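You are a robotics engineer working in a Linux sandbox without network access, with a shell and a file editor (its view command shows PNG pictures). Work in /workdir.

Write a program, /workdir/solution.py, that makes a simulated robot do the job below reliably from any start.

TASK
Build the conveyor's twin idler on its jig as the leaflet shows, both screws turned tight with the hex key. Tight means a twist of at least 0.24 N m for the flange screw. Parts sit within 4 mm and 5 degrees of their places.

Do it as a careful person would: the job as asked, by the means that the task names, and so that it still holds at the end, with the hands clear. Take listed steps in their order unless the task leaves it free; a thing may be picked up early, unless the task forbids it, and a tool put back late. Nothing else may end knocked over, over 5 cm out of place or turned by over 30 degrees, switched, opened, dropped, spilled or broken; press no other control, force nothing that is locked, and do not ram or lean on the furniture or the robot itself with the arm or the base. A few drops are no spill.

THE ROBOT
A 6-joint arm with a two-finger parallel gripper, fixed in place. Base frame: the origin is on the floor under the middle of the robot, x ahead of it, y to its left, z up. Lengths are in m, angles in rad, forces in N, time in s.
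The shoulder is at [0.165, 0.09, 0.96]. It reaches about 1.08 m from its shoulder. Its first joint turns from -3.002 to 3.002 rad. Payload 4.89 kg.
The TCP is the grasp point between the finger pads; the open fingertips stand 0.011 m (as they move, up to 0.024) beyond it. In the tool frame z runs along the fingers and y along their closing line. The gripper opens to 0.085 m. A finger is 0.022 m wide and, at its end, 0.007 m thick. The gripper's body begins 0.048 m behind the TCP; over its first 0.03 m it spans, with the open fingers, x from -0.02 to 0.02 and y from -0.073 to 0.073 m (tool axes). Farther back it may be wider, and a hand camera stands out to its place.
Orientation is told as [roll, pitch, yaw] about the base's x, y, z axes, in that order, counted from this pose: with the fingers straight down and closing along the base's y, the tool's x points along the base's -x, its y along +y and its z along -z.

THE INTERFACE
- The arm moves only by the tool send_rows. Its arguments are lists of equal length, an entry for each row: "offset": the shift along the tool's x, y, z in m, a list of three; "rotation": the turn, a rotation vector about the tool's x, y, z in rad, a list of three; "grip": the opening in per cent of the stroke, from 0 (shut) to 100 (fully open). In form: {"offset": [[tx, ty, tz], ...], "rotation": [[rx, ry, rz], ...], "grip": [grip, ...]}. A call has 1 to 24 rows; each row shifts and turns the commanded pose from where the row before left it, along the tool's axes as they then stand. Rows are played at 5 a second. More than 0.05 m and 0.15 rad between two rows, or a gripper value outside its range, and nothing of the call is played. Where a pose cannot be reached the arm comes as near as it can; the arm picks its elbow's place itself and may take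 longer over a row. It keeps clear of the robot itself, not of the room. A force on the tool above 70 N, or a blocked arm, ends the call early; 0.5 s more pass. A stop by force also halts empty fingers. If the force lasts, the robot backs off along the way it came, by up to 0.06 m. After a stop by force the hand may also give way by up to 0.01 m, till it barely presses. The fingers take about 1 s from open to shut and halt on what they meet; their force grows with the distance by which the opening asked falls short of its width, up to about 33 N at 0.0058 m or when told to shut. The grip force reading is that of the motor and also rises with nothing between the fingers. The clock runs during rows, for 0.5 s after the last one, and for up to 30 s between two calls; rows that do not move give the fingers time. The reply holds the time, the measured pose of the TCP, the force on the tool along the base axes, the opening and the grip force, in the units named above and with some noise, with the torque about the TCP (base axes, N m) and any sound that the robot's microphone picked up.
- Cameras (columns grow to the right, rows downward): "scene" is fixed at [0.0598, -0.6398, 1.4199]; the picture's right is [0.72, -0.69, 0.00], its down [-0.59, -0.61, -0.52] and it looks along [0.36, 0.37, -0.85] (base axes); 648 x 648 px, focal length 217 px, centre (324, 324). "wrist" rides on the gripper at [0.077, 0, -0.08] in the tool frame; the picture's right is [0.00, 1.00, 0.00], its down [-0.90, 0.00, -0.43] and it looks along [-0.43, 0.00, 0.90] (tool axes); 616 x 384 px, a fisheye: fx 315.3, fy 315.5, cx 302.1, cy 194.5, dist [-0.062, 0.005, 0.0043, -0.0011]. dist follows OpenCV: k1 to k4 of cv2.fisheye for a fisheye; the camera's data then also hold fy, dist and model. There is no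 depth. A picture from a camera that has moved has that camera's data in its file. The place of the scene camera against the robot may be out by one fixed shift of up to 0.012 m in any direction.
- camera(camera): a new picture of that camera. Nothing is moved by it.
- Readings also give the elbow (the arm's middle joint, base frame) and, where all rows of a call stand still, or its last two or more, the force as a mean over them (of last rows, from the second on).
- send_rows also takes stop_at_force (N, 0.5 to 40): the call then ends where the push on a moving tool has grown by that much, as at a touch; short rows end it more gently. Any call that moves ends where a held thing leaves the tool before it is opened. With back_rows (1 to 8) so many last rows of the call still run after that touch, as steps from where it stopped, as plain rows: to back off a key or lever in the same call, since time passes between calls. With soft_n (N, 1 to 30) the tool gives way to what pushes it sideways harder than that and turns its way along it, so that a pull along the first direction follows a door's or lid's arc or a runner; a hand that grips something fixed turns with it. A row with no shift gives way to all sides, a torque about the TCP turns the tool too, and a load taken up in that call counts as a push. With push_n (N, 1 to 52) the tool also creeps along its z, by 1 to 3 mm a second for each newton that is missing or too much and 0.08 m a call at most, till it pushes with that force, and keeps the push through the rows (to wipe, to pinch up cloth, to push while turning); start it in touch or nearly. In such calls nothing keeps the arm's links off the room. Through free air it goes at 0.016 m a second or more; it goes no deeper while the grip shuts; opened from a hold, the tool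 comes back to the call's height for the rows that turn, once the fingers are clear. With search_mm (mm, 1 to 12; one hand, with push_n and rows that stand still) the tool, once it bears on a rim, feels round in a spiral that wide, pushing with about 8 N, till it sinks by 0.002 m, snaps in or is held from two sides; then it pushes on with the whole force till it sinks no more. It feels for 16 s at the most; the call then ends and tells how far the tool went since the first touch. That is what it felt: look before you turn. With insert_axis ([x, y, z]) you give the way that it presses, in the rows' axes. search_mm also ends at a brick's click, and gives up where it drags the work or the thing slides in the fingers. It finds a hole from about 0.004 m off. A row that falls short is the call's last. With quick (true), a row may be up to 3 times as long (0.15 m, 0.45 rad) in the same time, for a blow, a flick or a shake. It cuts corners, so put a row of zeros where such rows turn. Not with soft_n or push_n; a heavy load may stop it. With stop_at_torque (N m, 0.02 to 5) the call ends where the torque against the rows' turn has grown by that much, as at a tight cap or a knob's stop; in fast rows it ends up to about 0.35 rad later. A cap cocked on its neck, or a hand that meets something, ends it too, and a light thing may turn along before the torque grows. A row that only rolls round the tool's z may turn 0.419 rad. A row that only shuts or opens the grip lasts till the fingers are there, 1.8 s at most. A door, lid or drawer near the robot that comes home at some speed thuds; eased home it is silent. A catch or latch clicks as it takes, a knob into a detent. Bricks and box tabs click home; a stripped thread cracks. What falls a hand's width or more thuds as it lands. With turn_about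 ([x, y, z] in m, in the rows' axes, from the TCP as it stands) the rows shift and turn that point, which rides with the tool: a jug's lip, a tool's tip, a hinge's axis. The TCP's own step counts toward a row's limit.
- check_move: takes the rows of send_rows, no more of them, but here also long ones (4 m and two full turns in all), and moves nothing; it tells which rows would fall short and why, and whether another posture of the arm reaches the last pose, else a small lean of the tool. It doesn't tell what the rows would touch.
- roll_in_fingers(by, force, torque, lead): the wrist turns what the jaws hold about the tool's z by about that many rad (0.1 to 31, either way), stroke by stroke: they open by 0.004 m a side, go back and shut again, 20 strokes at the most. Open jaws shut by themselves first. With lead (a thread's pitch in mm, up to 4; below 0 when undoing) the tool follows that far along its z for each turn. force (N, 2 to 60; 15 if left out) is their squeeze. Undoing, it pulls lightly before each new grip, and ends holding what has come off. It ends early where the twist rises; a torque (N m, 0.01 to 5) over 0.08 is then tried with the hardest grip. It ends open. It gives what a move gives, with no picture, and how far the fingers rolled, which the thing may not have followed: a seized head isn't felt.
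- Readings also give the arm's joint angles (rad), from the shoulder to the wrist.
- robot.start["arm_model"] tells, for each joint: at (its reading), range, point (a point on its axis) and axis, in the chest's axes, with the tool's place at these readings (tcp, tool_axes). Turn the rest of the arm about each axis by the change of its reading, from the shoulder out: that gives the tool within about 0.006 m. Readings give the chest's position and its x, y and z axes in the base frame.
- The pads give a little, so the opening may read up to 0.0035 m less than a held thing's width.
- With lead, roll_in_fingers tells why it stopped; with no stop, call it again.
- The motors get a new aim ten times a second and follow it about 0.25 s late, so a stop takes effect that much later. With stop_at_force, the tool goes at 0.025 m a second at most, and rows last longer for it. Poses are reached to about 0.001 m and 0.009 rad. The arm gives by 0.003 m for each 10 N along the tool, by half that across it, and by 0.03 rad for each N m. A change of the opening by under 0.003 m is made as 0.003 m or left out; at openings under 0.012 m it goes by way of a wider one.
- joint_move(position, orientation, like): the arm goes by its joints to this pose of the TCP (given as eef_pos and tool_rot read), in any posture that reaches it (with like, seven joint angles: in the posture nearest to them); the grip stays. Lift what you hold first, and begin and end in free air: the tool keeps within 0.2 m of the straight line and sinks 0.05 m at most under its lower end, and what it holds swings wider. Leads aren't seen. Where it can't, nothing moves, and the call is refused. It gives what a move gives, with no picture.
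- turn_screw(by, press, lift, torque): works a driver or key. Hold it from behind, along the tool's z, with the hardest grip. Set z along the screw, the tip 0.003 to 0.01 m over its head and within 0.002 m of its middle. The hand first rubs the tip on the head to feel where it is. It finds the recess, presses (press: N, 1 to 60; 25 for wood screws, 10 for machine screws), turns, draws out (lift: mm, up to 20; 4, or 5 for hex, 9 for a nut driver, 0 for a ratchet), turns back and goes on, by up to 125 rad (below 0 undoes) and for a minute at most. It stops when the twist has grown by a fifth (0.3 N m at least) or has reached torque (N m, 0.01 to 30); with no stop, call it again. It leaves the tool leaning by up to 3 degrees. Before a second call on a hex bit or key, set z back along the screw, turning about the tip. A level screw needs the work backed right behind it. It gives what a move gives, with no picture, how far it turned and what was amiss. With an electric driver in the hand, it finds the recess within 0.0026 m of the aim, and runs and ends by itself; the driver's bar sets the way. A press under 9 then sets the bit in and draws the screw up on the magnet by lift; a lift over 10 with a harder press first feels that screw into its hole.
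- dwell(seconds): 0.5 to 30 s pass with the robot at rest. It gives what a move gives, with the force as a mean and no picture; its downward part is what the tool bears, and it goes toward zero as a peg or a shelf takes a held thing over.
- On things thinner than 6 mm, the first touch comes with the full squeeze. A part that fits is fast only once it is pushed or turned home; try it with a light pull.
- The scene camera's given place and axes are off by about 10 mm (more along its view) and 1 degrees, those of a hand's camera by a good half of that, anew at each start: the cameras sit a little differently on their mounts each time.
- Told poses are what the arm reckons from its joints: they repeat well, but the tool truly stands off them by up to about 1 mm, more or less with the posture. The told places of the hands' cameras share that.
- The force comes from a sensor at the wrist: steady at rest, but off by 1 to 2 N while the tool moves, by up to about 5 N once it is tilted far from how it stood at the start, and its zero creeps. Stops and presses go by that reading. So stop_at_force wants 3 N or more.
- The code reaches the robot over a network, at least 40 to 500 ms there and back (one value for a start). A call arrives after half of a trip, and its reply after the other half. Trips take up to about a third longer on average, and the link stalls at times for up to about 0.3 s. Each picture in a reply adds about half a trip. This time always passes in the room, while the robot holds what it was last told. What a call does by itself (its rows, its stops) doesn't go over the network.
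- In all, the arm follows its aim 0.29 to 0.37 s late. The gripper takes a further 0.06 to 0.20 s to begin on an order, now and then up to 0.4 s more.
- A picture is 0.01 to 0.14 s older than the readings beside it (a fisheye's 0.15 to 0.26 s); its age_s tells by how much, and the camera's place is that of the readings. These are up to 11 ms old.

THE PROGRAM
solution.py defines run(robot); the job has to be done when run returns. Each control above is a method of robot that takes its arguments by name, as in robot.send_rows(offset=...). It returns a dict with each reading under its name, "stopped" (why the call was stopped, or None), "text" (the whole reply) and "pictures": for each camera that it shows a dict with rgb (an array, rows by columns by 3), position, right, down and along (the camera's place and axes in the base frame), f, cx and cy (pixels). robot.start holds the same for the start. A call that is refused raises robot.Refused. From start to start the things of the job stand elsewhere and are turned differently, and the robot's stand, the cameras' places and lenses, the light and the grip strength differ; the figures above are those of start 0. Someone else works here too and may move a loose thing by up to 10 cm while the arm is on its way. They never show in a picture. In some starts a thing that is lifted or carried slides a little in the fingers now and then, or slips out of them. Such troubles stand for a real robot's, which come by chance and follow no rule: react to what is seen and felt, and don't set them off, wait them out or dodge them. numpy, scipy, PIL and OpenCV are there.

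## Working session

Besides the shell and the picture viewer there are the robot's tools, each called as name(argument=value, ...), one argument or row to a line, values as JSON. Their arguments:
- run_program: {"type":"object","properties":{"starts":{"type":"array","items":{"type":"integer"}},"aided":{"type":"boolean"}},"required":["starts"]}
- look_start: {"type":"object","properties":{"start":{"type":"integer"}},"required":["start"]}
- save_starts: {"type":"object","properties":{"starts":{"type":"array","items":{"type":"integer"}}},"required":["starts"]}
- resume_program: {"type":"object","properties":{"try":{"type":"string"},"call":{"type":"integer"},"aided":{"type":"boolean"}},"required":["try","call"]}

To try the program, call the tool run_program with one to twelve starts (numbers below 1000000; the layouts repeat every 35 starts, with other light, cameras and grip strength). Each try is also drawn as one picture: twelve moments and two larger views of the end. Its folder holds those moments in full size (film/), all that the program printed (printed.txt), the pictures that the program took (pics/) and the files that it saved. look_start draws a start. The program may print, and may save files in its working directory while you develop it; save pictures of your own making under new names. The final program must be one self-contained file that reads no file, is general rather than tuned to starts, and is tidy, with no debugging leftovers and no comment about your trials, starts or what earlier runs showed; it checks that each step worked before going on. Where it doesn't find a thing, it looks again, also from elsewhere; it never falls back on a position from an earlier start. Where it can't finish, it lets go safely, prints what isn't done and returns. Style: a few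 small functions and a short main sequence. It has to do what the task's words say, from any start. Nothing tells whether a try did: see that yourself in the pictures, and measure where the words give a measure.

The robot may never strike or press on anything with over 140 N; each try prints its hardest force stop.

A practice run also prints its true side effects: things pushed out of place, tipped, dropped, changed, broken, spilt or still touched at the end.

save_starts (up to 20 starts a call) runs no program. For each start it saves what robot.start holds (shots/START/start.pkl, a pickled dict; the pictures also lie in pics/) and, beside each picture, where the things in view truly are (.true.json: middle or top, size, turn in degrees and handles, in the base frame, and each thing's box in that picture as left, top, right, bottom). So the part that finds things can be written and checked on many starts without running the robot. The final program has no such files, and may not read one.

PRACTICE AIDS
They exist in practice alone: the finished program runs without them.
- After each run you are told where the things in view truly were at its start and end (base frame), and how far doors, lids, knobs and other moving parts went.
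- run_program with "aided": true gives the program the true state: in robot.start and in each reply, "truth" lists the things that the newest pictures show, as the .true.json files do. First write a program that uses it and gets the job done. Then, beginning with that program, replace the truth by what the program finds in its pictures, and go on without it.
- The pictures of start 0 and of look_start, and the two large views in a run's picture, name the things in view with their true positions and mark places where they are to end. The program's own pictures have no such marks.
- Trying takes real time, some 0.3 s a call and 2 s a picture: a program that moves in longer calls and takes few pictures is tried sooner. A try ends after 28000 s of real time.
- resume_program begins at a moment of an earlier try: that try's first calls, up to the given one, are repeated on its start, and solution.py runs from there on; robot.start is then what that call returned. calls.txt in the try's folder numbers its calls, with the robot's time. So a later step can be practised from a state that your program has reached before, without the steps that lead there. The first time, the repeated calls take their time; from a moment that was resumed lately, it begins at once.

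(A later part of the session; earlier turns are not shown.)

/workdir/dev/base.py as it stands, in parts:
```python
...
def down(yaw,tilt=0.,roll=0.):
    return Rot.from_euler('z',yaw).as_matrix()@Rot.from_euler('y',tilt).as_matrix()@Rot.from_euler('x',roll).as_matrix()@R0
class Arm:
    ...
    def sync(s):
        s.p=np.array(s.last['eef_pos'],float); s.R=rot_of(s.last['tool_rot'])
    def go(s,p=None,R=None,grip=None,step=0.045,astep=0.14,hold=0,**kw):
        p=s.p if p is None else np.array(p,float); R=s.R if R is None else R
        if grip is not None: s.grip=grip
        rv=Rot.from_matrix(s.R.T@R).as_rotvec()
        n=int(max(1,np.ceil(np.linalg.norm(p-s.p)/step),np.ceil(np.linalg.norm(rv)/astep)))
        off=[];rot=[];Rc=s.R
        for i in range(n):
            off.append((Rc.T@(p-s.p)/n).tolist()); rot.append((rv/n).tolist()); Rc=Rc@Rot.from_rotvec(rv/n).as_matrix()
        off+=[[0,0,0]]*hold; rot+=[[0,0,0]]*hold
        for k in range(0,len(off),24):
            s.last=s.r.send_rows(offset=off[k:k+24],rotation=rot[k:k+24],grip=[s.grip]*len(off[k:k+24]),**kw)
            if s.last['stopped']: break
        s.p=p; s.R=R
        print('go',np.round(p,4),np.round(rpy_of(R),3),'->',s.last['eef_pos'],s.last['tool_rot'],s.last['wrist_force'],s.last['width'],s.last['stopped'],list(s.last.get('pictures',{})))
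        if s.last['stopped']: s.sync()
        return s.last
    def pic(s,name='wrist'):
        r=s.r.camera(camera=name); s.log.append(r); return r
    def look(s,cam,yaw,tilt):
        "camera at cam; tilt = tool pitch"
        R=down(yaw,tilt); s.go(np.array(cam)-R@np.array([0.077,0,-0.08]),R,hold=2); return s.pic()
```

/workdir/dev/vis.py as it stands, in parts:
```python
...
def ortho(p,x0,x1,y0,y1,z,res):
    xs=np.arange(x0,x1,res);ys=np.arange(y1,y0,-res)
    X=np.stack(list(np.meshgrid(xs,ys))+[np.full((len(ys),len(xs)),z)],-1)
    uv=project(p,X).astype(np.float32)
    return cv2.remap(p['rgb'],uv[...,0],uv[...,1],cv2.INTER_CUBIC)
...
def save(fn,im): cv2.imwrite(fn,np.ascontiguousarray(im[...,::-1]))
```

View /tmp/o0.png

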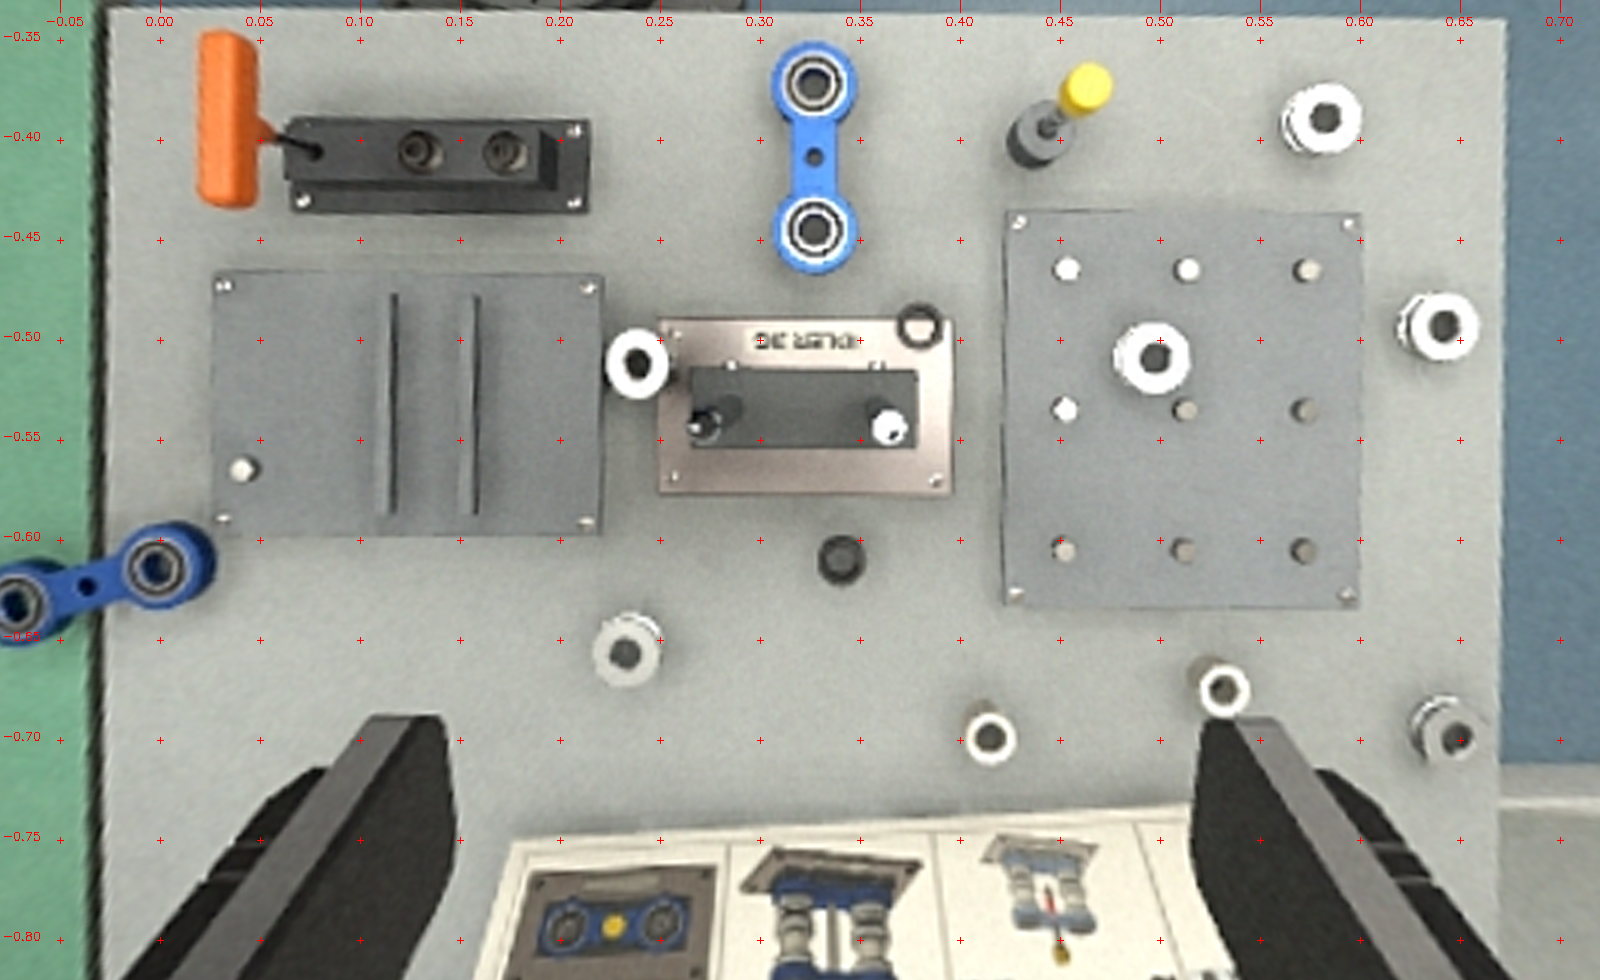

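View /workdir/runs/004_start18/film.png

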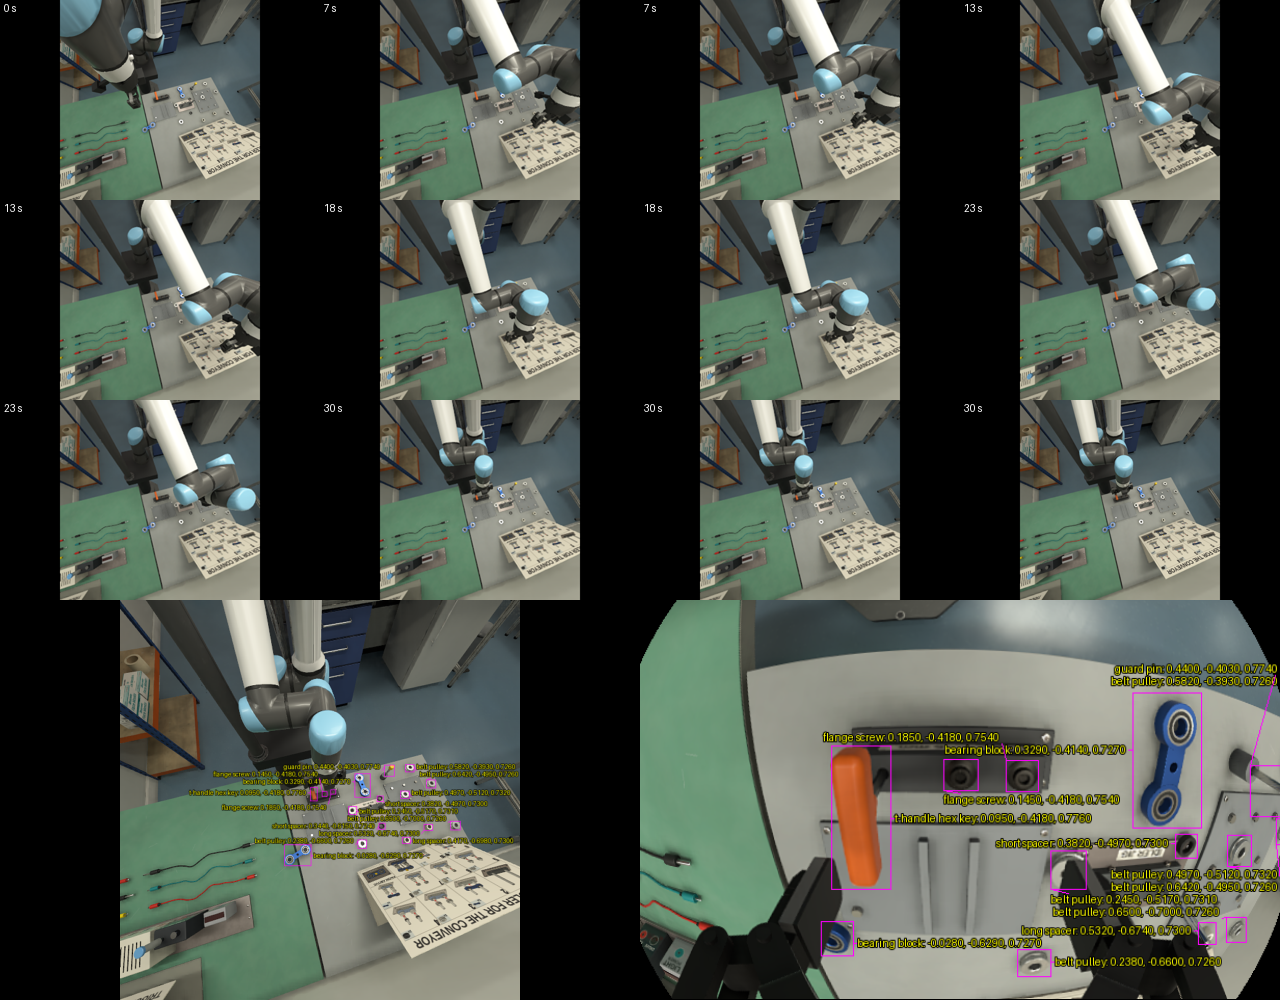

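```bash
cd /workdir && cat > dev/truth.py <<'E'
import json,numpy as np
def things(s):
    t=json.load(open(f'/workdir/shots/{s%35}/pics/000_scene.true.json'))['things']
    return t
def station(s):
    "origin, angle of station x axis (x towards the pin side, y towards the robot)"
    g=[x for x in things(s) if x['name']=='guard pin'][0]
    a=np.radians(g['yaw']+180); R=np.array([[np.cos(a),-np.sin(a)],[np.sin(a),np.cos(a)]])
    return np.array(g['centre'][:2])-R@[0.115,0.135],a,R
E
cat > /tmp/lay.py <<'E'
import sys; sys.path.insert(0,'dev')
from vis import *; from truth import *
log=pickle.load(open('runs/004_start18/log.pkl','rb'))
o=np.array([0.325,-0.538]); res=0.0006
b=(o[0]-0.5,o[0]+0.5,o[1]-0.4,o[1]+0.25)
im=(ortho(log[0]['pictures']['wrist'],*b,0.726,res)*0.5+127).astype(np.uint8)
col={'bearing block':(0,0,255),'belt pulley':(255,0,0),'short spacer':(0,0,0),'long spacer':(0,150,0)}
mind=[]
for s in range(35):
    O,a,R=station(s); P=[]
    print(s,O.round(3),round(np.degrees(a)),end=' ')
    far=0
    for x in things(s):
        q=R.T@(np.array(x['centre'][:2])-O)
        if x['name'] in col:
            far=max(far,np.hypot(x['centre'][0]-0.06,x['centre'][1]))
            uv=lambda q:(int((q[0]+0.5)/res),int((0.25-q[1])/res))
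            if x['name']=='bearing block':
                y=np.radians(x['yaw'])-a; d=0.037*np.array([np.cos(y),np.sin(y)])
                cv2.line(im,uv(q-d),uv(q+d),col[x['name']],2); P+=[(q-d,.0205),(q+d,.0205)]
            else: cv2.circle(im,uv(q),6,col[x['name']],-1 if x['tilt'] else 1); P.append((q,x['size'][0]/2))
            cv2.putText(im,str(s),(uv(q)[0]+6,uv(q)[1]),0,0.4,col[x['name']])
            if x['centre'][2]>0.7375 or (abs(q[0])<0.08 and abs(q[1])<0.04): print('[',x['name'],q.round(3),x['centre'][2],x['tilt'],']',end=' ')
    g=min(np.linalg.norm(p[0]-q[0])-p[1]-q[1] for i,p in enumerate(P) for q in P[:i])
    print('gap %.3f far %.2f'%(g,far))
save('/tmp/lay.png',im)
E
python3 /tmp/lay.py
```

```text
0 [ 0.375 -0.688] 0 gap 0.031 far 0.96
1 [ 0.681 -0.151] 45 gap 0.033 far 0.89
2 [ 0.425 -0.588] 0 [ belt pulley [-0.006  0.037] 0.732 0 ] gap 0.033 far 1.00
3 [ 0.475 -0.588] 0 gap 0.033 far 1.00
4 [ 0.425 -0.588] 0 [ short spacer [0.072 0.008] 0.73 0 ] gap 0.020 far 0.99
5 [ 0.681 -0.222] 45 [ bearing block [-0.147 -0.009] 0.738 12 ] gap 0.033 far 0.90
6 [ 0.425 -0.638] 0 gap 0.029 far 0.96
7 [ 0.425 -0.638] 0 [ belt pulley [ 0.03  -0.037] 0.732 0 ] [ belt pulley [0.044 0.039] 0.732 0 ] [ bearing block [-0.282 -0.029] 0.738 7 ] gap 0.025 far 1.01
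8 [ 0.716 -0.115] 45 gap 0.033 far 0.94
9 [ 0.751 -0.222] 45 [ bearing block [-0.195 -0.02 ] 0.741 0 ] [ short spacer [ 0.073 -0.019] 0.73 0 ] gap 0.020 far 1.01
10 [ 0.375 -0.588] 0 gap 0.033 far 0.84
11 [ 0.716 -0.115] 45 [ belt pulley [ 0.008 -0.04 ] 0.732 0 ] gap 0.024 far 1.00
12 [ 0.425 -0.688] 0 gap 0.027 far 0.98
13 [ 0.525 -0.588] 0 [ bearing block [-0.223  0.024] 0.739 7 ] gap 0.027 far 1.03
14 [ 0.475 -0.638] 0 gap 0.032 far 1.00
15 [ 0.475 -0.588] 0 gap 0.027 far 1.04
16 [ 0.681 -0.151] 45 [ belt pulley [ 0.07  -0.034] 0.732 0 ] gap 0.033 far 0.97
17 [ 0.475 -0.638] 0 [ bearing block [-0.179  0.02 ] 0.741 0 ] gap 0.033 far 1.03
18 [ 0.325 -0.538] 0 gap 0.033 far 0.92
19 [ 0.375 -0.538] 0 [ belt pulley [0.072 0.028] 0.732 0 ] gap 0.033 far 0.93
20 [ 0.475 -0.538] 0 gap 0.030 far 0.90
21 [ 0.375 -0.688] 0 [ bearing block [-0.188  0.033] 0.741 0 ] gap 0.027 far 1.01
22 [ 0.475 -0.638] 0 [ bearing block [-0.152 -0.015] 0.739 8 ] gap 0.033 far 0.99
23 [ 0.325 -0.638] 0 [ bearing block [-0.222 -0.015] 0.74 7 ] gap 0.033 far 0.89
24 [ 0.751 -0.292] 45 gap 0.031 far 1.04
25 [ 0.425 -0.688] 0 gap 0.033 far 0.98
26 [ 0.425 -0.638] 0 gap 0.033 far 1.01
27 [ 0.375 -0.638] 0 gap 0.033 far 0.92
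28 [ 0.738 -0.075] 90 gap 0.033 far 0.85
29 [ 0.375 -0.588] 0 [ belt pulley [-0.079  0.008] 0.731 19 ] gap 0.026 far 1.01
30 [ 0.539 -0.222] 45 [ short spacer [0.078 0.036] 0.729 28 ] gap 0.033 far 0.81
31 [ 0.425 -0.588] 0 [ bearing block [-0.188  0.033] 0.741 0 ] [ short spacer [0.069 0.008] 0.73 0 ] [ bearing block [-0.188 -0.033] 0.741 0 ] gap 0.025 far 1.00
32 [ 0.425 -0.588] 0 gap 0.027 far 0.96
33 [ 0.325 -0.538] 0 gap 0.003 far 0.91
34 [ 0.375 -0.588] 0 gap 0.032 far 0.97
```

View /tmp/lay.png

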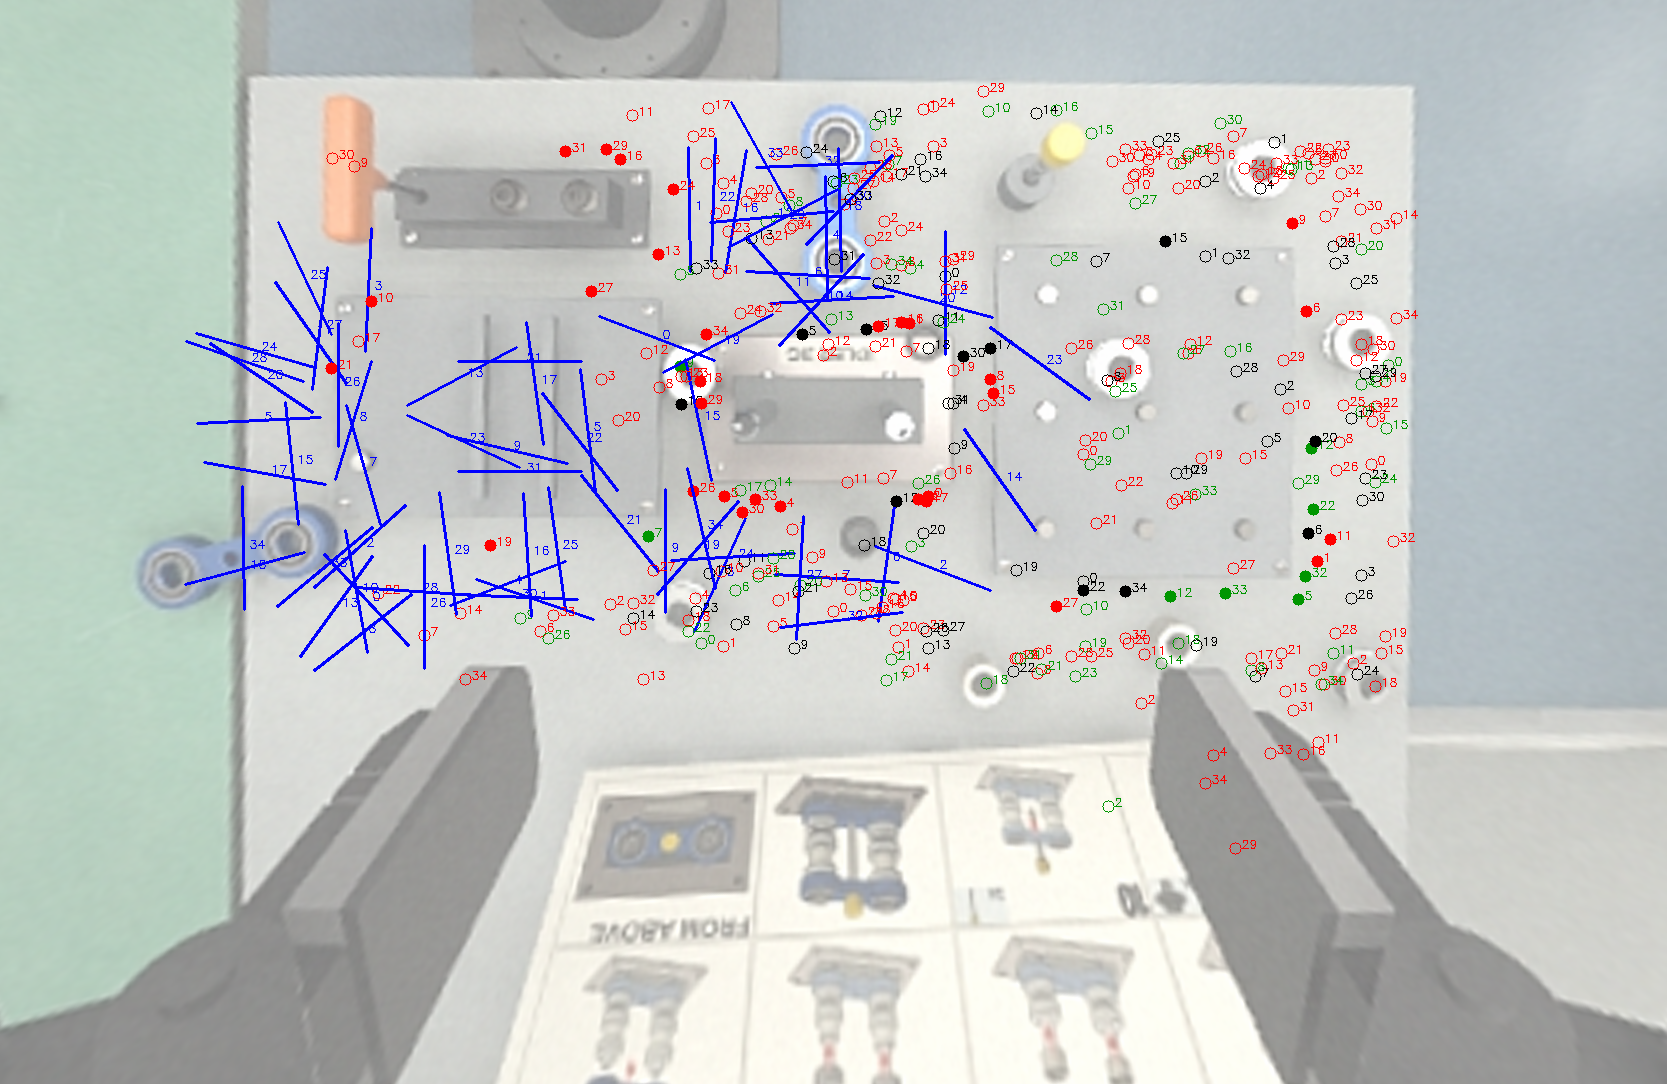

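```bash
cd /workdir
cat dev/base.py > solution.py; cat >> solution.py <<'E'
def aim(a,target,dist,yaw,tilt):
    "camera axis through target"
    R=down(yaw,tilt); along=R@np.array([-0.4308,0,0.9024])
    return a.look(np.array(target)-along*dist,yaw,tilt)
def run(robot):
    a=Arm(robot)
    O=np.array([0.325,-0.538,0]); Y=-np.pi/2
    a.go([0.3,-0.5,1.1],down(Y))
    # calibration views
    for yaw in (Y,Y+1.2,Y+2.4,Y-1.2,Y-2.4):
        for t in (0.44,0.0):
            aim(a,O+[0,0.03,0.73],0.33,yaw,t)
    # shafts
    a.go(O+[0,0,1.0],down(Y))
    for dx in (-0.037,0.037):
        a.look(O+[dx,0,0.975],Y,0.44)
        a.look(O+[dx,0.06,0.955],Y,0.0)
    a.go(O+[0,0.0,0.95],down(Y))
    a.go(O+[0,0.1,0.95],down(Y,-0.6))
    a.look(O+[0,0.17,0.86],Y,-0.6)
    a.go(O+[0,0.1,0.95],down(Y,0))
    # holder
    a.look(O+[-0.16,0.12,0.96],Y,0.44)
    a.look(O+[-0.15,0.20,0.90],Y,0.0)
    a.look(O+[-0.15,0.20,0.87],Y,0.0)
    a.go(O+[-0.15,0.15,0.95],down(Y,0))
    a.look(O+[-0.2,0.3,0.87],Y,-0.7)
    a.go(O+[0,0.2,0.95],down(Y,-0.7))
    a.look(O+[0.115,0.3,0.87],Y,-0.7)
    a.go(O+[0.2,0.12,0.95],down(Y,0))
    # pulley
    a.look([0.582,-0.393,0.86],Y,0.44)
    a.look([0.582,-0.33,0.84],Y,0.0)
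    # touch table
    a.go([0.50,-0.38,0.80],down(0),grip=100)
    a.go([0.52,-0.39,0.80],down(Y+np.pi/2),grip=100)
    for g in (80,60,45,30,15,0):
        a.go([0.515,-0.39,0.755],grip=g,hold=5)
        r=a.go([0.515,-0.39,0.72],step=0.002,stop_at_force=4)
        print(r['text'])
        r=robot.dwell(seconds=0.5); print('TOUCH',g,r['eef_pos'],r['wrist_force'],r['width'])
        a.last=r; a.sync()
        a.go([0.515,-0.39,0.755])
        if g in (45,0): a.pic(); a.pic('scene')
    pickle.dump(a.log,open('log.pkl','wb'))
E
```

```text
(no output)
```

run_program(
  starts=[18],
)

```text
start 18: the program ran to its end; ended at 88 s after 82 calls; force stops 11, the hardest at 106 N; side effects: none; picture: runs/005_start18/film.png
truly, at the start (base frame, m): bearing block middle [0.329, -0.414, 0.727], turned -89.0 degrees; belt pulley middle [0.582, -0.393, 0.726], turned -121.0 degrees; belt pulley middle [0.65, -0.7, 0.726], turned -106.0 degrees; short spacer middle [0.344, -0.615, 0.724], turned -57.0 degrees; short spacer middle [0.382, -0.497, 0.73], turned 87.0 degrees; belt pulley middle [0.238, -0.66, 0.726], turned -121.0 degrees; belt pulley middle [0.497, -0.512, 0.732], turned -133.0 degrees; long spacer middle [0.532, -0.674, 0.73], turned 95.0 degrees; long spacer middle [0.417, -0.698, 0.73], turned 23.0 degrees; belt pulley middle [0.642, -0.495, 0.726], turned -34.0 degrees; belt pulley middle [0.245, -0.517, 0.731], turned 94.0 degrees; bearing block middle [-0.028, -0.629, 0.727], turned 15.0 degrees; guard pin middle [0.44, -0.403, 0.774], turned -180.0 degrees; flange screw middle [0.185, -0.418, 0.754], turned -180.0 degrees; flange screw middle [0.145, -0.418, 0.754], turned -180.0 degrees; t-handle hex key middle [0.095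, -0.418, 0.776], turned -90.0 degrees
truly, at the end (base frame, m): bearing block middle [0.329, -0.414, 0.727], turned -89.0 degrees; belt pulley middle [0.582, -0.393, 0.726], turned -121.0 degrees; belt pulley middle [0.65, -0.7, 0.726], turned -106.0 degrees; short spacer middle [0.344, -0.615, 0.724], turned -57.0 degrees; short spacer middle [0.382, -0.497, 0.73], turned 87.0 degrees; belt pulley middle [0.238, -0.66, 0.726], turned -121.0 degrees; belt pulley middle [0.497, -0.512, 0.732], turned -133.0 degrees; long spacer middle [0.532, -0.674, 0.73], turned 95.0 degrees; long spacer middle [0.417, -0.698, 0.73], turned 23.0 degrees; belt pulley middle [0.642, -0.495, 0.726], turned -34.0 degrees; belt pulley middle [0.245, -0.517, 0.731], turned 94.0 degrees; bearing block middle [-0.028, -0.629, 0.727], turned 15.0 degrees; guard pin middle [0.44, -0.403, 0.774], turned -180.0 degrees; flange screw middle [0.185, -0.418, 0.754], turned -180.0 degrees; flange screw middle [0.145, -0.418, 0.754], turned -180.0 degrees; t-handle hex key middle [0.095, -0.418, 0.776], turned -90.0 degrees
ow lies on the row's line, as far along as the tool got []
clock: 81.1
eef_pos: [0.1672, -0.5809, 0.7568]
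tool_rot: [0.218, 0.499, 1.522]
wrist_force: [-19.3, 4.5, 3.8]
torque: [0.03, 0.49, -0.04]
width: 0.0167
gripper_force: 10.3
joint angles: [-1.504, 0.681, 0.0, 2.14, 3.295, 1.843, -3.037]
elbow: [0.0849, -0.2669, 1.2899]
joints allow a turn about the tool's z of: [5.934, 0.0]
chest position: [-0.0005, 0.0003, 0.9601]
chest axes: [[1.0, 0.0, 0.0004], [0.0, 1.0, -0.0002], [-0.0004, 0.0002, 1.0]]
stops so far: 8, the hardest at 106 N
stopped in row 2: the force on the tool changed by as much as was asked; the commanded pose now lies on the row's line, as far along as the tool got
TOUCH 15 [0.167, -0.581, 0.7569] [-19.3, 3.0, 3.6] 0.0164
go [ 0.515 -0.39   0.755] [0.211 0.501 1.515] -> [0.1726, -0.5794, 0.7561] [0.253, 0.527, 1.539] [-0.2, 0.1, -0.3] 0.0331 stopped in row 3: the force on the tool passed its limit at 84 N (the readings are from after the stop); the commanded pose is now the measured one []
go [ 0.515 -0.39   0.755] [0.253 0.527 1.539] -> [0.1701, -0.579, 0.7559] [0.299, 0.538, 1.546] [-3.0, -1.6, -1.7] 0.018 stopped in row 3: the force on the tool passed its limit at 88 N (the readings are from after the stop); the commanded pose is now the measured one []
go [ 0.515 -0.39   0.72 ] [0.299 0.538 1.546] -> [0.1739, -0.578, 0.7572] [0.279, 0.539, 1.536] [5.4, 1.5, 1.2] 0.0 stopped in row 2: the force on the tool changed by as much as was asked; the commanded pose now lies on the row's line, as far along as the tool got []
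clock: 85.1
eef_pos: [0.1739, -0.578, 0.7572]
tool_rot: [0.279, 0.539, 1.536]
wrist_force: [5.4, 1.5, 1.2]
torque: [-0.07, -0.13, 0.04]
width: 0.0
gripper_force: 20.7
joint angles: [-1.463, 0.705, 0.0, 2.138, 3.342, 1.922, -3.011]
elbow: [0.0971, -0.273, 1.284]
joints allow a turn about the tool's z of: [5.934, 0.0]
chest position: [-0.0, 0.0001, 0.9601]
chest axes: [[1.0, 0.0, -0.0001], [0.0, 1.0, 0.0], [0.0001, 0.0, 1.0]]
stops so far: 10, the hardest at 106 N
stopped in row 2: the force on the tool changed by as much as was asked; the commanded pose now lies on the row's line, as far along as the tool got
TOUCH 0 [0.1737, -0.578, 0.7573] [3.8, 2.2, 2.6] 0.0
go [ 0.515 -0.39   0.755] [0.272 0.539 1.533] -> [0.2047, -0.5566, 0.7547] [0.264, 0.539, 1.499] [-7.6, -1.2, 0.4] 0.0 stopped in row 3: the force on the tool passed its limit at 84 N (the readings are from after the stop); the commanded pose is now the measured one []
```

```bash
cd /workdir/runs/005_start18 && grep ^go printed.txt | cut -c1-330 | head -40
```

```text
go [ 0.3 -0.5  1.1] [ 0.     0.    -1.571] -> [0.3002, -0.4997, 1.0995] [-0.007, 0.002, -1.571] [-0.4, -0.3, -0.5] 0.0851 None []
go [ 0.325  -0.5418  0.9548] [ 0.     0.44  -1.571] -> [0.3245, -0.5419, 0.9544] [-0.003, 0.44, -1.569] [1.0, 0.0, 0.1] 0.0851 None []
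go [ 0.325  -0.4428  0.9478] [ 0.     0.    -1.571] -> [0.3248, -0.4422, 0.9473] [0.003, -0.002, -1.571] [-0.1, 0.0, 0.2] 0.0851 None []
go [ 0.3565 -0.5203  0.9548] [ 0.     0.44  -0.371] -> [0.3569, -0.5203, 0.9547] [0.0, 0.44, -0.368] [0.4, 0.2, 0.4] 0.0851 None []
go [ 0.2643 -0.4844  0.9478] [ 0.     0.    -0.371] -> [0.2647, -0.4845, 0.9475] [0.0, 0.002, -0.37] [0.0, -0.5, 0.1] 0.0851 None []
go [ 0.3478 -0.4831  0.9548] [-0.     0.44   0.829] -> [0.348, -0.4827, 0.9549] [0.005, 0.44, 0.833] [-0.2, 0.6, -0.6] 0.0851 None []
go [ 0.281  -0.5561  0.9478] [0.    0.    0.829] -> [0.2803, -0.5561, 0.9474] [0.003, 0.002, 0.831] [0.2, 0.3, -0.5] 0.0851 None []
go [ 0.2935 -0.5203  0.9548] [ 0.     0.44  -2.771] -> [0.2867, -0.5447, 0.95] [-0.14, 0.105, 1.6] [-0.7, -0.2, -0.1] 0.0851 None []
go [ 0.3857 -0.4844  0.9478] [ 0.     0.    -2.771] -> [0.2913, -0.5678, 0.9399] [-0.131, -0.007, 1.599] [-0.4, -0.3, 0.3] 0.0851 None []
go [ 0.3022 -0.4831  0.9548] [0.    0.44  2.312] -> [0.3193, -0.4893, 0.9515] [-0.049, 0.313, 0.386] [0.0, 0.0, -0.3] 0.0851 None []
go [ 0.369  -0.5561  0.9478] [0.    0.    2.312] -> [0.2293, -0.528, 0.9323] [-0.044, -0.127, 0.403] [-0.2, -0.1, -0.2] 0.0851 None []
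go [ 0.325 -0.538  1.   ] [ 0.     0.    -1.571] -> [0.2432, -0.5105, 0.9588] [-0.127, -0.01, 1.527] [-0.5, 0.1, -0.2] 0.0851 None []
go [ 0.288  -0.5736  0.8698] [ 0.     0.44  -1.571] -> [0.2981, -0.4758, 0.8345] [-0.141, 0.422, 1.466] [-1.1, 0.0, -0.1] 0.0851 None []
go [ 0.288 -0.555  0.875] [ 0.     0.    -1.571] -> [0.2963, -0.4946, 0.84] [-0.129, -0.016, 1.526] [0.0, 0.1, -0.7] 0.0851 None []
go [ 0.362  -0.5736  0.8698] [ 0.     0.44  -1.571] -> [0.2241, -0.473, 0.8254] [-0.139, 0.417, 1.463] [-0.5, -0.3, -0.3] 0.0851 None []
go [ 0.362 -0.555  0.875] [ 0.     0.    -1.571] -> [0.2254, -0.4839, 0.8278] [-0.124, 0.148, 1.498] [-0.6, -0.5, -0.6] 0.0851 None []
go [ 0.325 -0.538  0.95 ] [ 0.     0.    -1.571] -> [0.2521, -0.4919, 0.9094] [-0.124, 0.152, 1.498] [-0.5, 0.3, -0.2] 0.0851 None []
go [ 0.325 -0.438  0.95 ] [ 0.    -0.6   -1.571] -> [0.2495, -0.5508, 0.9176] [-0.122, -0.209, 1.529] [-0.2, -0.2, 0.3] 0.0851 None []
go [ 0.325  -0.4767  0.8375] [ 0.    -0.6   -1.571] -> [0.2629, -0.5583, 0.7997] [-0.122, -0.209, 1.529] [-0.4, 0.0, 0.6] 0.0851 None []
go [ 0.325 -0.438  0.95 ] [ 0.     0.    -1.571] -> [0.2496, -0.5504, 0.9185] [-0.126, 0.391, 1.454] [-0.6, 0.0, -0.6] 0.0851 None []
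go [ 0.165  -0.4536  0.8548] [ 0.     0.44  -1.571] -> [0.4179, -0.5834, 0.8428] [-0.178, 0.825, 1.375] [-1.0, -0.3, -0.3] 0.0851 None []
go [ 0.175 -0.415  0.82 ] [ 0.     0.    -1.571] -> [0.406, -0.6321, 0.825] [-0.124, 0.386, 1.457] [-0.7, 0.5, 0.1] 0.0851 None []
go [ 0.175 -0.415  0.79 ] [ 0.     0.    -1.571] -> [0.4087, -0.6434, 0.7969] [-0.124, 0.388, 1.457] [-1.0, 0.1, -0.3] 0.0851 None []
go [ 0.175 -0.388  0.95 ] [ 0.     0.    -1.571] -> [0.3924, -0.6065, 0.9544] [-0.126, 0.388, 1.457] [-1.3, 0.2, -0.7] 0.0851 None []
go [ 0.125  -0.3484  0.8584] [ 0.    -0.7   -1.571] -> [0.4464, -0.6816, 0.8912] [-0.119, -0.305, 1.539] [0.0, -0.3, 0.0] 0.0851 None []
go [ 0.325 -0.338  0.95 ] [ 0.    -0.7   -1.571] -> [0.2512, -0.6444, 0.9531] [-0.115, -0.304, 1.524] [0.4, -0.4, 0.3] 0.0851 None []
go [ 0.44   -0.3484  0.8584] [ 0.    -0.7   -1.571] -> [0.2353, -0.6477, 0.936] [-0.106, -0.307, 1.504] [0.3, -0.2, -0.1] 0.0851 None []
go [ 0.525 -0.418  0.95 ] [ 0.     0.    -1.571] -> [0.1897, -0.5827, 0.9654] [-0.094, 0.117, 1.447] [-0.1, -0.5, -0.2] 0.0851 None []
go [ 0.582  -0.4286  0.7548] [ 0.     0.44  -1.571] -> [0.1601, -0.5888, 0.8064] [-0.101, 0.463, 1.396] [-0.8, 0.3, -0.1] 0.0851 None []
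go [ 0.582 -0.407  0.76 ] [ 0.     0.    -1.571] -> [0.1612, -0.5966, 0.8084] [-0.092, 0.3, 1.4] [-0.4, 0.4, -0.4] 0.0851 None []
go [ 0.5  -0.38  0.8 ] [0. 0. 0.] -> [0.1621, -0.5971, 0.8086] [-0.092, 0.3, 1.408] [-0.4, 0.3, -0.7] 0.0851 None []
go [ 0.52 -0.39  0.8 ] [0. 0. 0.] -> [0.1751, -0.5799, 0.8038] [-0.091, 0.302, 1.407] [-1.0, 0.0, -0.5] 0.0851 None []
go [ 0.515 -0.39   0.755] [0. 0. 0.] -> [0.1763, -0.5984, 0.7617] [-0.093, 0.302, 1.407] [-0.3, 0.3, -0.1] 0.0684 None []
go [ 0.515 -0.39   0.72 ] [0. 0. 0.] -> [0.1769, -0.6031, 0.7485] [-0.089, 0.3, 1.407] [-0.6, 0.3, 1.2] 0.0684 stopped in row 11: the force on the tool changed by as much as was asked; the commanded pose now lies on the row's line, as far along as the tool got []
go [ 0.515 -0.39   0.755] [-0.09   0.302  1.407] -> [0.1891, -0.5949, 0.7471] [-0.056, 0.333, 1.433] [-2.4, -3.4, -3.0] 0.0736 stopped in row 3: the force on the tool passed its limit at 97 N (the readings are from after the stop); the commanded pose is now the measured one []
go [ 0.515 -0.39   0.755] [-0.056  0.333  1.433] -> [0.1872, -0.5927, 0.7479] [-0.025, 0.359, 1.449] [-4.2, -1.6, -2.3] 0.068 stopped in row 3: the force on the tool passed its limit at 85 N (the readings are from after the stop); the commanded pose is now the measured one []
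go [ 0.515 -0.39   0.72 ] [-0.025  0.359  1.449] -> [0.1814, -0.5914, 0.7504] [-0.015, 0.349, 1.435] [-23.1, 9.0, 6.0] 0.0563 stopped in row 2: the force on the tool changed by as much as was asked; the commanded pose now lies on the row's line, as far along as the tool got []
go [ 0.515 -0.39   0.755] [-0.017  0.349  1.436] -> [0.1807, -0.5899, 0.7501] [0.023, 0.38, 1.476] [-16.5, 2.8, 3.0] 0.0533 stopped in row 3: the force on the tool passed its limit at 87 N (the readings are from after the stop); the commanded pose is now the measured one []
go [ 0.515 -0.39   0.755] [0.023 0.38  1.476] -> [0.1834, -0.5888, 0.7498] [0.04, 0.408, 1.487] [-10.9, 0.8, 3.4] 0.058 stopped in row 3: the force on the tool passed its limit at 106 N (the readings are from after the stop); the commanded pose is now the measured one []
go [ 0.515 -0.39   0.72 ] [0.04  0.408 1.487] -> [0.1776, -0.5876, 0.7513] [0.057, 0.401, 1.477] [-28.3, 10.6, 9.9] 0.0452 stopped in row 2: the force on the tool changed by as much as was asked; the commanded pose now lies on the row's line, as far along as the tool got []
```

```bash
cd /workdir && cat > dev/base.py <<'E'
import numpy as np, pickle
from scipy.spatial.transform import Rotation as Rot
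DOWN=np.diag([-1.,1.,-1.]); UP=np.array([0,0,1.])
def turn(v): return Rot.from_rotvec(v).as_matrix()
def wrap(a): return (a+np.pi)%(2*np.pi)-np.pi
def rot_of(rpy): return Rot.from_euler('xyz',rpy).as_matrix()@DOWN
def rpy_of(R): return Rot.from_matrix(R@DOWN).as_euler('xyz')
def down(yaw,tilt=0.,roll=0.): return rot_of([roll,tilt,yaw])
def arm_joints(p,R):
    w=p-0.242*R[:,2]-[0.06,0,0.96]
    q1=np.arctan2(w[1],w[0])-np.arcsin(min(1,0.134/np.hypot(w[0],w[1])))
    side=np.array([-np.sin(q1),np.cos(q1),0]); out=np.cross(R[:,2],side); out/=np.linalg.norm(out)
    return q1,np.linalg.norm(w-0.1*out-0.134*side),np.arctan2(-out@R[:,1],-out@R[:,0])
def split(p,R):
    axis=np.cross(-UP,R[:,2]); s=np.linalg.norm(axis)
    lean=axis/(s+1e-12)*np.arctan2(s,-R[2,2])
    F=turn(-lean)@R@DOWN; yaw=np.arctan2(F[1,0],F[0,0])
    q1,_,q7=arm_joints(p,R)
    return q1-q7+wrap(yaw-q1+q7),lean
class Arm:
    def __init__(s,robot):
        s.r=robot; s.grip=100.; s.log=[]; s.note(robot.start)
    def note(s,r):
        s.last=r; s.p=np.array(r['eef_pos'],float); s.R=rot_of(r['tool_rot']); return r
    def go(s,p=None,R=None,grip=None,step=0.045,astep=0.14,hold=1,**kw):
        p=s.p if p is None else np.array(p,float); R=s.R if R is None else R
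        if grip is not None: s.grip=grip
        assert arm_joints(p,R)[1]<0.815 and abs(arm_joints(p,R)[2])<2.9,arm_joints(p,R)
        y0,l0=split(s.p,s.R); y1,l1=split(p,R)
        n=int(max(1,np.ceil(np.linalg.norm(p-s.p)/step),np.ceil(np.hypot(y1-y0,np.linalg.norm(l1-l0))/astep)))
        off=[];rot=[];Rc=s.R
        for i in range(1,n+1):
            Rn=turn(l0+(l1-l0)*i/n)@down(y0+(y1-y0)*i/n)
            off.append((Rc.T@(p-s.p)/n).tolist()); rot.append(Rot.from_matrix(Rc.T@Rn).as_rotvec().tolist()); Rc=Rn
        off+=[[0,0,0]]*hold; rot+=[[0,0,0]]*hold
        for k in range(0,len(off),24):
            s.note(s.r.send_rows(offset=off[k:k+24],rotation=rot[k:k+24],grip=[s.grip]*len(off[k:k+24]),**kw))
            if s.last['stopped']: break
        print('go',np.round(p,4),'err',np.round(1000*(s.p-p),1),np.round(Rot.from_matrix(s.R@R.T).as_rotvec(),3),s.last['wrist_force'],s.last['width'],(s.last['stopped'] or '')[:60])
        if s.last['stopped'] and not kw: raise RuntimeError('hit')
        return s.last
    def pic(s,name='wrist'):
        r=s.r.camera(camera=name); r['tool']=(s.p,s.R); r['width']=s.last['width']; s.log.append(r); return r
    def look(s,cam,yaw,tilt):
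        R=down(yaw,tilt); s.go(np.array(cam)-R@np.array([0.077,0,-0.08]),R,hold=2); return s.pic()
    def aim(s,target,dist,yaw,tilt):
        along=down(yaw,tilt)@np.array([-0.4308,0,0.9024])
        return s.look(np.array(target)-along*dist,yaw,tilt)
E
cat > /tmp/t.py <<'E'
exec(open('/workdir/dev/base.py').read())
for p,r,q in (([0.4919, -0.2974, 1.1108],[0,0,0],[-0.862,1.614,-0.862]),([0.1672, -0.5809, 0.7568],[0.218, 0.499, 1.522],[-1.504,2.14,-3.037]),([0.3002, -0.4998, 1.1003],[-0.002, 0.0, -1.569],[-1.367,1.56,0.202])):
    print(arm_joints(np.array(p),rot_of(r)),split(np.array(p),rot_of(r)),q,np.sqrt(.425**2+.392**2+2*.425*.392*np.cos(q[1])))
E
python3 /tmp/t.py
```

```text
(np.float64(-0.8614252332602299), np.float64(0.5656184925505672), np.float64(0.8614252332602299)) (np.float64(0.0), array([ 0., -0.,  0.])) [-0.862, 1.614, -0.862] 0.5655952740225901
(np.float64(-1.5056271754332358), np.float64(0.39346333396386873), np.float64(3.037762380279589)) (np.float64(-4.816940347024506), array([-0.47913463,  0.25086155,  0.        ])) [-1.504, 2.14, -3.037] 0.39332816459043807
(np.float64(-1.3659790752990852), np.float64(0.5816311361511164), np.float64(-0.20302131967765355)) (np.float64(-1.569), array([-3.59265166e-06,  1.99999677e-03,  0.00000000e+00])) [-1.367, 1.56, 0.202] 0.5812798518818751
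```

```bash
cd /workdir && sed -i 's/np.arctan2(-out@R\[:,1\],-out@R\[:,0\])/np.arctan2(out@R[:,1],-out@R[:,0])/' dev/base.py && python3 /tmp/t.py && cat dev/base.py > solution.py; cat >> solution.py <<'E'
def run(robot):
    a=Arm(robot)
    try: work(a,robot)
    finally: pickle.dump(a.log,open('log.pkl','wb'))
def work(a,robot):
    O=np.array([0.325,-0.538,0]); Y=-np.pi/2
    a.go([0.3,-0.5,1.1],down(Y))
    # calibration views
    for yaw in (Y,Y+1.2,Y+2.4,Y-1.2,Y-2.2):
        for t in (0.44,0.0):
            a.aim(O+[0,0.03,0.73],0.33,yaw,t)
    # shafts
    a.go(O+[0,0,1.0],down(Y))
    for dx in (-0.037,0.037):
        a.look(O+[dx,0,0.985],Y,0.44)
        a.look(O+[dx,0.06,0.955],Y,0.0)
    a.go(O+[0,0.0,0.95],down(Y))
    a.go(O+[0,0.1,0.95],down(Y,-0.6))
    a.look(O+[0,0.19,0.87],Y,-0.6)
    a.go(O+[0,0.1,0.95],down(Y,0))
    # holder
    a.look(O+[-0.16,0.12,0.98],Y,0.44)
    a.look(O+[-0.14,0.20,0.90],Y,0.0)
    a.look(O+[-0.14,0.20,0.87],Y,0.0)
    a.go(O+[-0.14,0.12,0.95],down(Y,0))
    a.go(O+[-0.14,0.2,0.95],down(Y,-0.7))
    a.look(O+[-0.2,0.32,0.87],Y,-0.7)
    a.go(O+[-0.2,0.22,0.95],down(Y,-0.7))
    a.go(O+[0.115,0.22,0.95],down(Y,-0.7))
    a.look(O+[0.115,0.33,0.87],Y,-0.7)
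    a.go(O+[0.115,0.22,0.95],down(Y,-0.7))
    a.go(O+[0.25,0.12,0.95],down(Y,0))
    # pulley
    a.look([0.582,-0.393,0.88],Y,0.44)
    a.look([0.582,-0.33,0.85],Y,0.0)
    # touch table
    a.go([0.56,-0.39,0.90],down(Y))
    a.go([0.52,-0.385,0.90],down(0+np.pi))  if False else None
    a.go([0.52,-0.385,0.90],down(-3.14))
    for g in (80,60,45,30,15,0):
        a.go([0.52,-0.385,0.755],grip=g,hold=5)
        r=a.go([0.52,-0.385,0.72],step=0.002,stop_at_force=4,hold=0)
        r=a.note(robot.dwell(seconds=0.5)); print('TOUCH',g,r['eef_pos'],r['wrist_force'],r['width'])
        a.go([0.52,-0.385,0.755])
        if g in (45,0): a.pic(); a.pic('scene')
    print(r['text'])
E
```

```text
(np.float64(-0.8614252332602299), np.float64(0.5656184925505672), np.float64(-0.8614252332602299)) (np.float64(0.0), array([ 0., -0.,  0.])) [-0.862, 1.614, -0.862] 0.5655952740225901
(np.float64(-1.5056271754332358), np.float64(0.39346333396386873), np.float64(-3.037762380279589)) (np.float64(1.4662449601550802), array([-0.47913463,  0.25086155,  0.        ])) [-1.504, 2.14, -3.037] 0.39332816459043807
(np.float64(-1.3659790752990852), np.float64(0.5816311361511164), np.float64(0.20302131967765355)) (np.float64(-1.569), array([-3.59265166e-06,  1.99999677e-03,  0.00000000e+00])) [-1.367, 1.56, 0.202] 0.5812798518818751
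```

run_program(
  starts=[18],
)

```text
start 18: the program ran to its end; ended at 117 s after 86 calls; force stops 0; side effects: none; picture: runs/006_start18/film.png
truly, at the start (base frame, m): bearing block middle [0.329, -0.414, 0.727], turned -89.0 degrees; belt pulley middle [0.582, -0.393, 0.726], turned -121.0 degrees; belt pulley middle [0.65, -0.7, 0.726], turned -106.0 degrees; short spacer middle [0.344, -0.615, 0.724], turned -57.0 degrees; short spacer middle [0.382, -0.497, 0.73], turned 87.0 degrees; belt pulley middle [0.238, -0.66, 0.726], turned -121.0 degrees; belt pulley middle [0.497, -0.512, 0.732], turned -133.0 degrees; long spacer middle [0.532, -0.674, 0.73], turned 95.0 degrees; long spacer middle [0.417, -0.698, 0.73], turned 23.0 degrees; belt pulley middle [0.642, -0.495, 0.726], turned -34.0 degrees; belt pulley middle [0.245, -0.517, 0.731], turned 94.0 degrees; bearing block middle [-0.028, -0.629, 0.727], turned 15.0 degrees; guard pin middle [0.44, -0.403, 0.774], turned -180.0 degrees; flange screw middle [0.185, -0.418, 0.754], turned -180.0 degrees; flange screw middle [0.145, -0.418, 0.754], turned -180.0 degrees; t-handle hex key middle [0.095, -0.418, 0.776], turned -90.0 degrees
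truly, at the end (base frame, m): bearing block middle [0.329, -0.414, 0.727], turned -89.0 degrees; belt pulley middle [0.582, -0.393, 0.726], turned -121.0 degrees; belt pulley middle [0.65, -0.7, 0.726], turned -106.0 degrees; short spacer middle [0.344, -0.615, 0.724], turned -57.0 degrees; short spacer middle [0.382, -0.497, 0.73], turned 87.0 degrees; belt pulley middle [0.238, -0.66, 0.726], turned -121.0 degrees; belt pulley middle [0.497, -0.512, 0.732], turned -133.0 degrees; long spacer middle [0.532, -0.674, 0.73], turned 95.0 degrees; long spacer middle [0.417, -0.698, 0.73], turned 23.0 degrees; belt pulley middle [0.642, -0.495, 0.726], turned -34.0 degrees; belt pulley middle [0.245, -0.517, 0.731], turned 94.0 degrees; bearing block middle [-0.028, -0.629, 0.727], turned 15.0 degrees; guard pin middle [0.44, -0.403, 0.774], turned -180.0 degrees; flange screw middle [0.185, -0.418, 0.754], turned -180.0 degrees; flange screw middle [0.145, -0.418, 0.754], turned -180.0 degrees; t-handle hex key middle [0.095, -0.418, 0.776], turned -90.0 degrees
ow 13: the force on the tool changed by as much 
TOUCH 80 [0.5197, -0.3856, 0.7365] [0.2, 0.6, 0.7] 0.0684
go [ 0.52  -0.385  0.755] err [-0.1  0.1  0.2] [ 0.    -0.001 -0.   ] [0.1, 0.2, 0.2] 0.0684 
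go [ 0.52  -0.385  0.755] err [-0.1  0.1  0.2] [0. 0. 0.] [-0.4, 0.4, 0.0] 0.0511 
go [ 0.52  -0.385  0.72 ] err [-0.1  0.  20.5] [-0.     0.001  0.   ] [0.2, 0.2, 0.7] 0.0511 stopped in row 10: the force on the tool changed by as much 
TOUCH 60 [0.52, -0.385, 0.7405] [0.0, 0.2, 0.5] 0.0511
go [ 0.52  -0.385  0.755] err [-0.2  0.1 -0.2] [ 0.    -0.001 -0.   ] [-0.1, 0.5, -0.7] 0.0511 
go [ 0.52  -0.385  0.755] err [-0.2  0.1 -0.1] [0. 0. 0.] [-0.2, 0.2, -0.6] 0.0383 
go [ 0.52  -0.385  0.72 ] err [-0.2  0.2 22.6] [-0.     0.001  0.   ] [-0.1, 0.5, 0.2] 0.0383 stopped in row 9: the force on the tool changed by as much a
TOUCH 45 [0.5198, -0.3849, 0.7426] [-0.1, 0.5, 0.3] 0.0383
go [ 0.52  -0.385  0.755] err [-0.2 -0.2 -0.2] [0. 0. 0.] [-0.1, 0.5, 0.0] 0.0383 
go [ 0.52  -0.385  0.755] err [-0.2 -0.2 -0.2] [0. 0. 0.] [0.0, 0.7, -0.2] 0.0252 
go [ 0.52  -0.385  0.72 ] err [ 0.5 -0.5 23.7] [-0.     0.001  0.   ] [0.0, 0.2, 0.4] 0.0252 stopped in row 8: the force on the tool changed by as much a
TOUCH 30 [0.5205, -0.3855, 0.7437] [-0.1, 0.3, 0.3] 0.0252
go [ 0.52  -0.385  0.755] err [-0.3  0.4 -0.3] [ 0.    -0.001 -0.   ] [0.5, 0.5, -0.2] 0.0252 
go [ 0.52  -0.385  0.755] err [0.5 0.2 0.8] [0. 0. 0.] [0.3, 0.1, -0.6] 0.0124 
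go [ 0.52  -0.385  0.72 ] err [ 0.5  0.2 24.4] [-0.     0.001  0.   ] [0.1, 0.4, 0.2] 0.0124 stopped in row 8: the force on the tool changed by as much a
TOUCH 15 [0.5206, -0.3848, 0.7444] [0.4, 0.3, 0.2] 0.0124
go [ 0.52  -0.385  0.755] err [-0.8 -0.5 -0.4] [0. 0. 0.] [0.1, 0.6, -0.4] 0.0124 
go [ 0.52  -0.385  0.755] err [ 0.4  0.2 -0.3] [0. 0. 0.] [0.2, 0.7, -0.2] 0.0 
go [ 0.52  -0.385  0.72 ] err [ 0.4  0.1 23.9] [-0.     0.001  0.   ] [0.5, -0.1, 0.1] 0.0 stopped in row 8: the force on the tool changed by as much a
TOUCH 0 [0.5204, -0.385, 0.7439] [0.4, 0.2, -0.4] 0.0
go [ 0.52  -0.385  0.755] err [-0.5  0.5  0.2] [0. 0. 0.] [0.6, 0.8, -0.2] 0.0 
clock: 115.6
eef_pos: [0.5204, -0.385, 0.7439]
tool_rot: [-0.002, 0.003, -3.138]
wrist_force: [0.4, 0.2, -0.4]
mean force: [0.26, 0.23, -0.05]
torque: [-0.01, 0.06, 0.0]
width: 0.0
gripper_force: 18.9
joint angles: [-0.923, 0.637, 0.0, 1.871, 2.508, 1.567, 2.215]
elbow: [0.2181, -0.1969, 1.302]
chest position: [-0.0, -0.0001, 0.96]
chest axes: [[1.0, 0.0, 0.0], [0.0, 1.0, 0.0], [0.0, 0.0, 1.0]]
```

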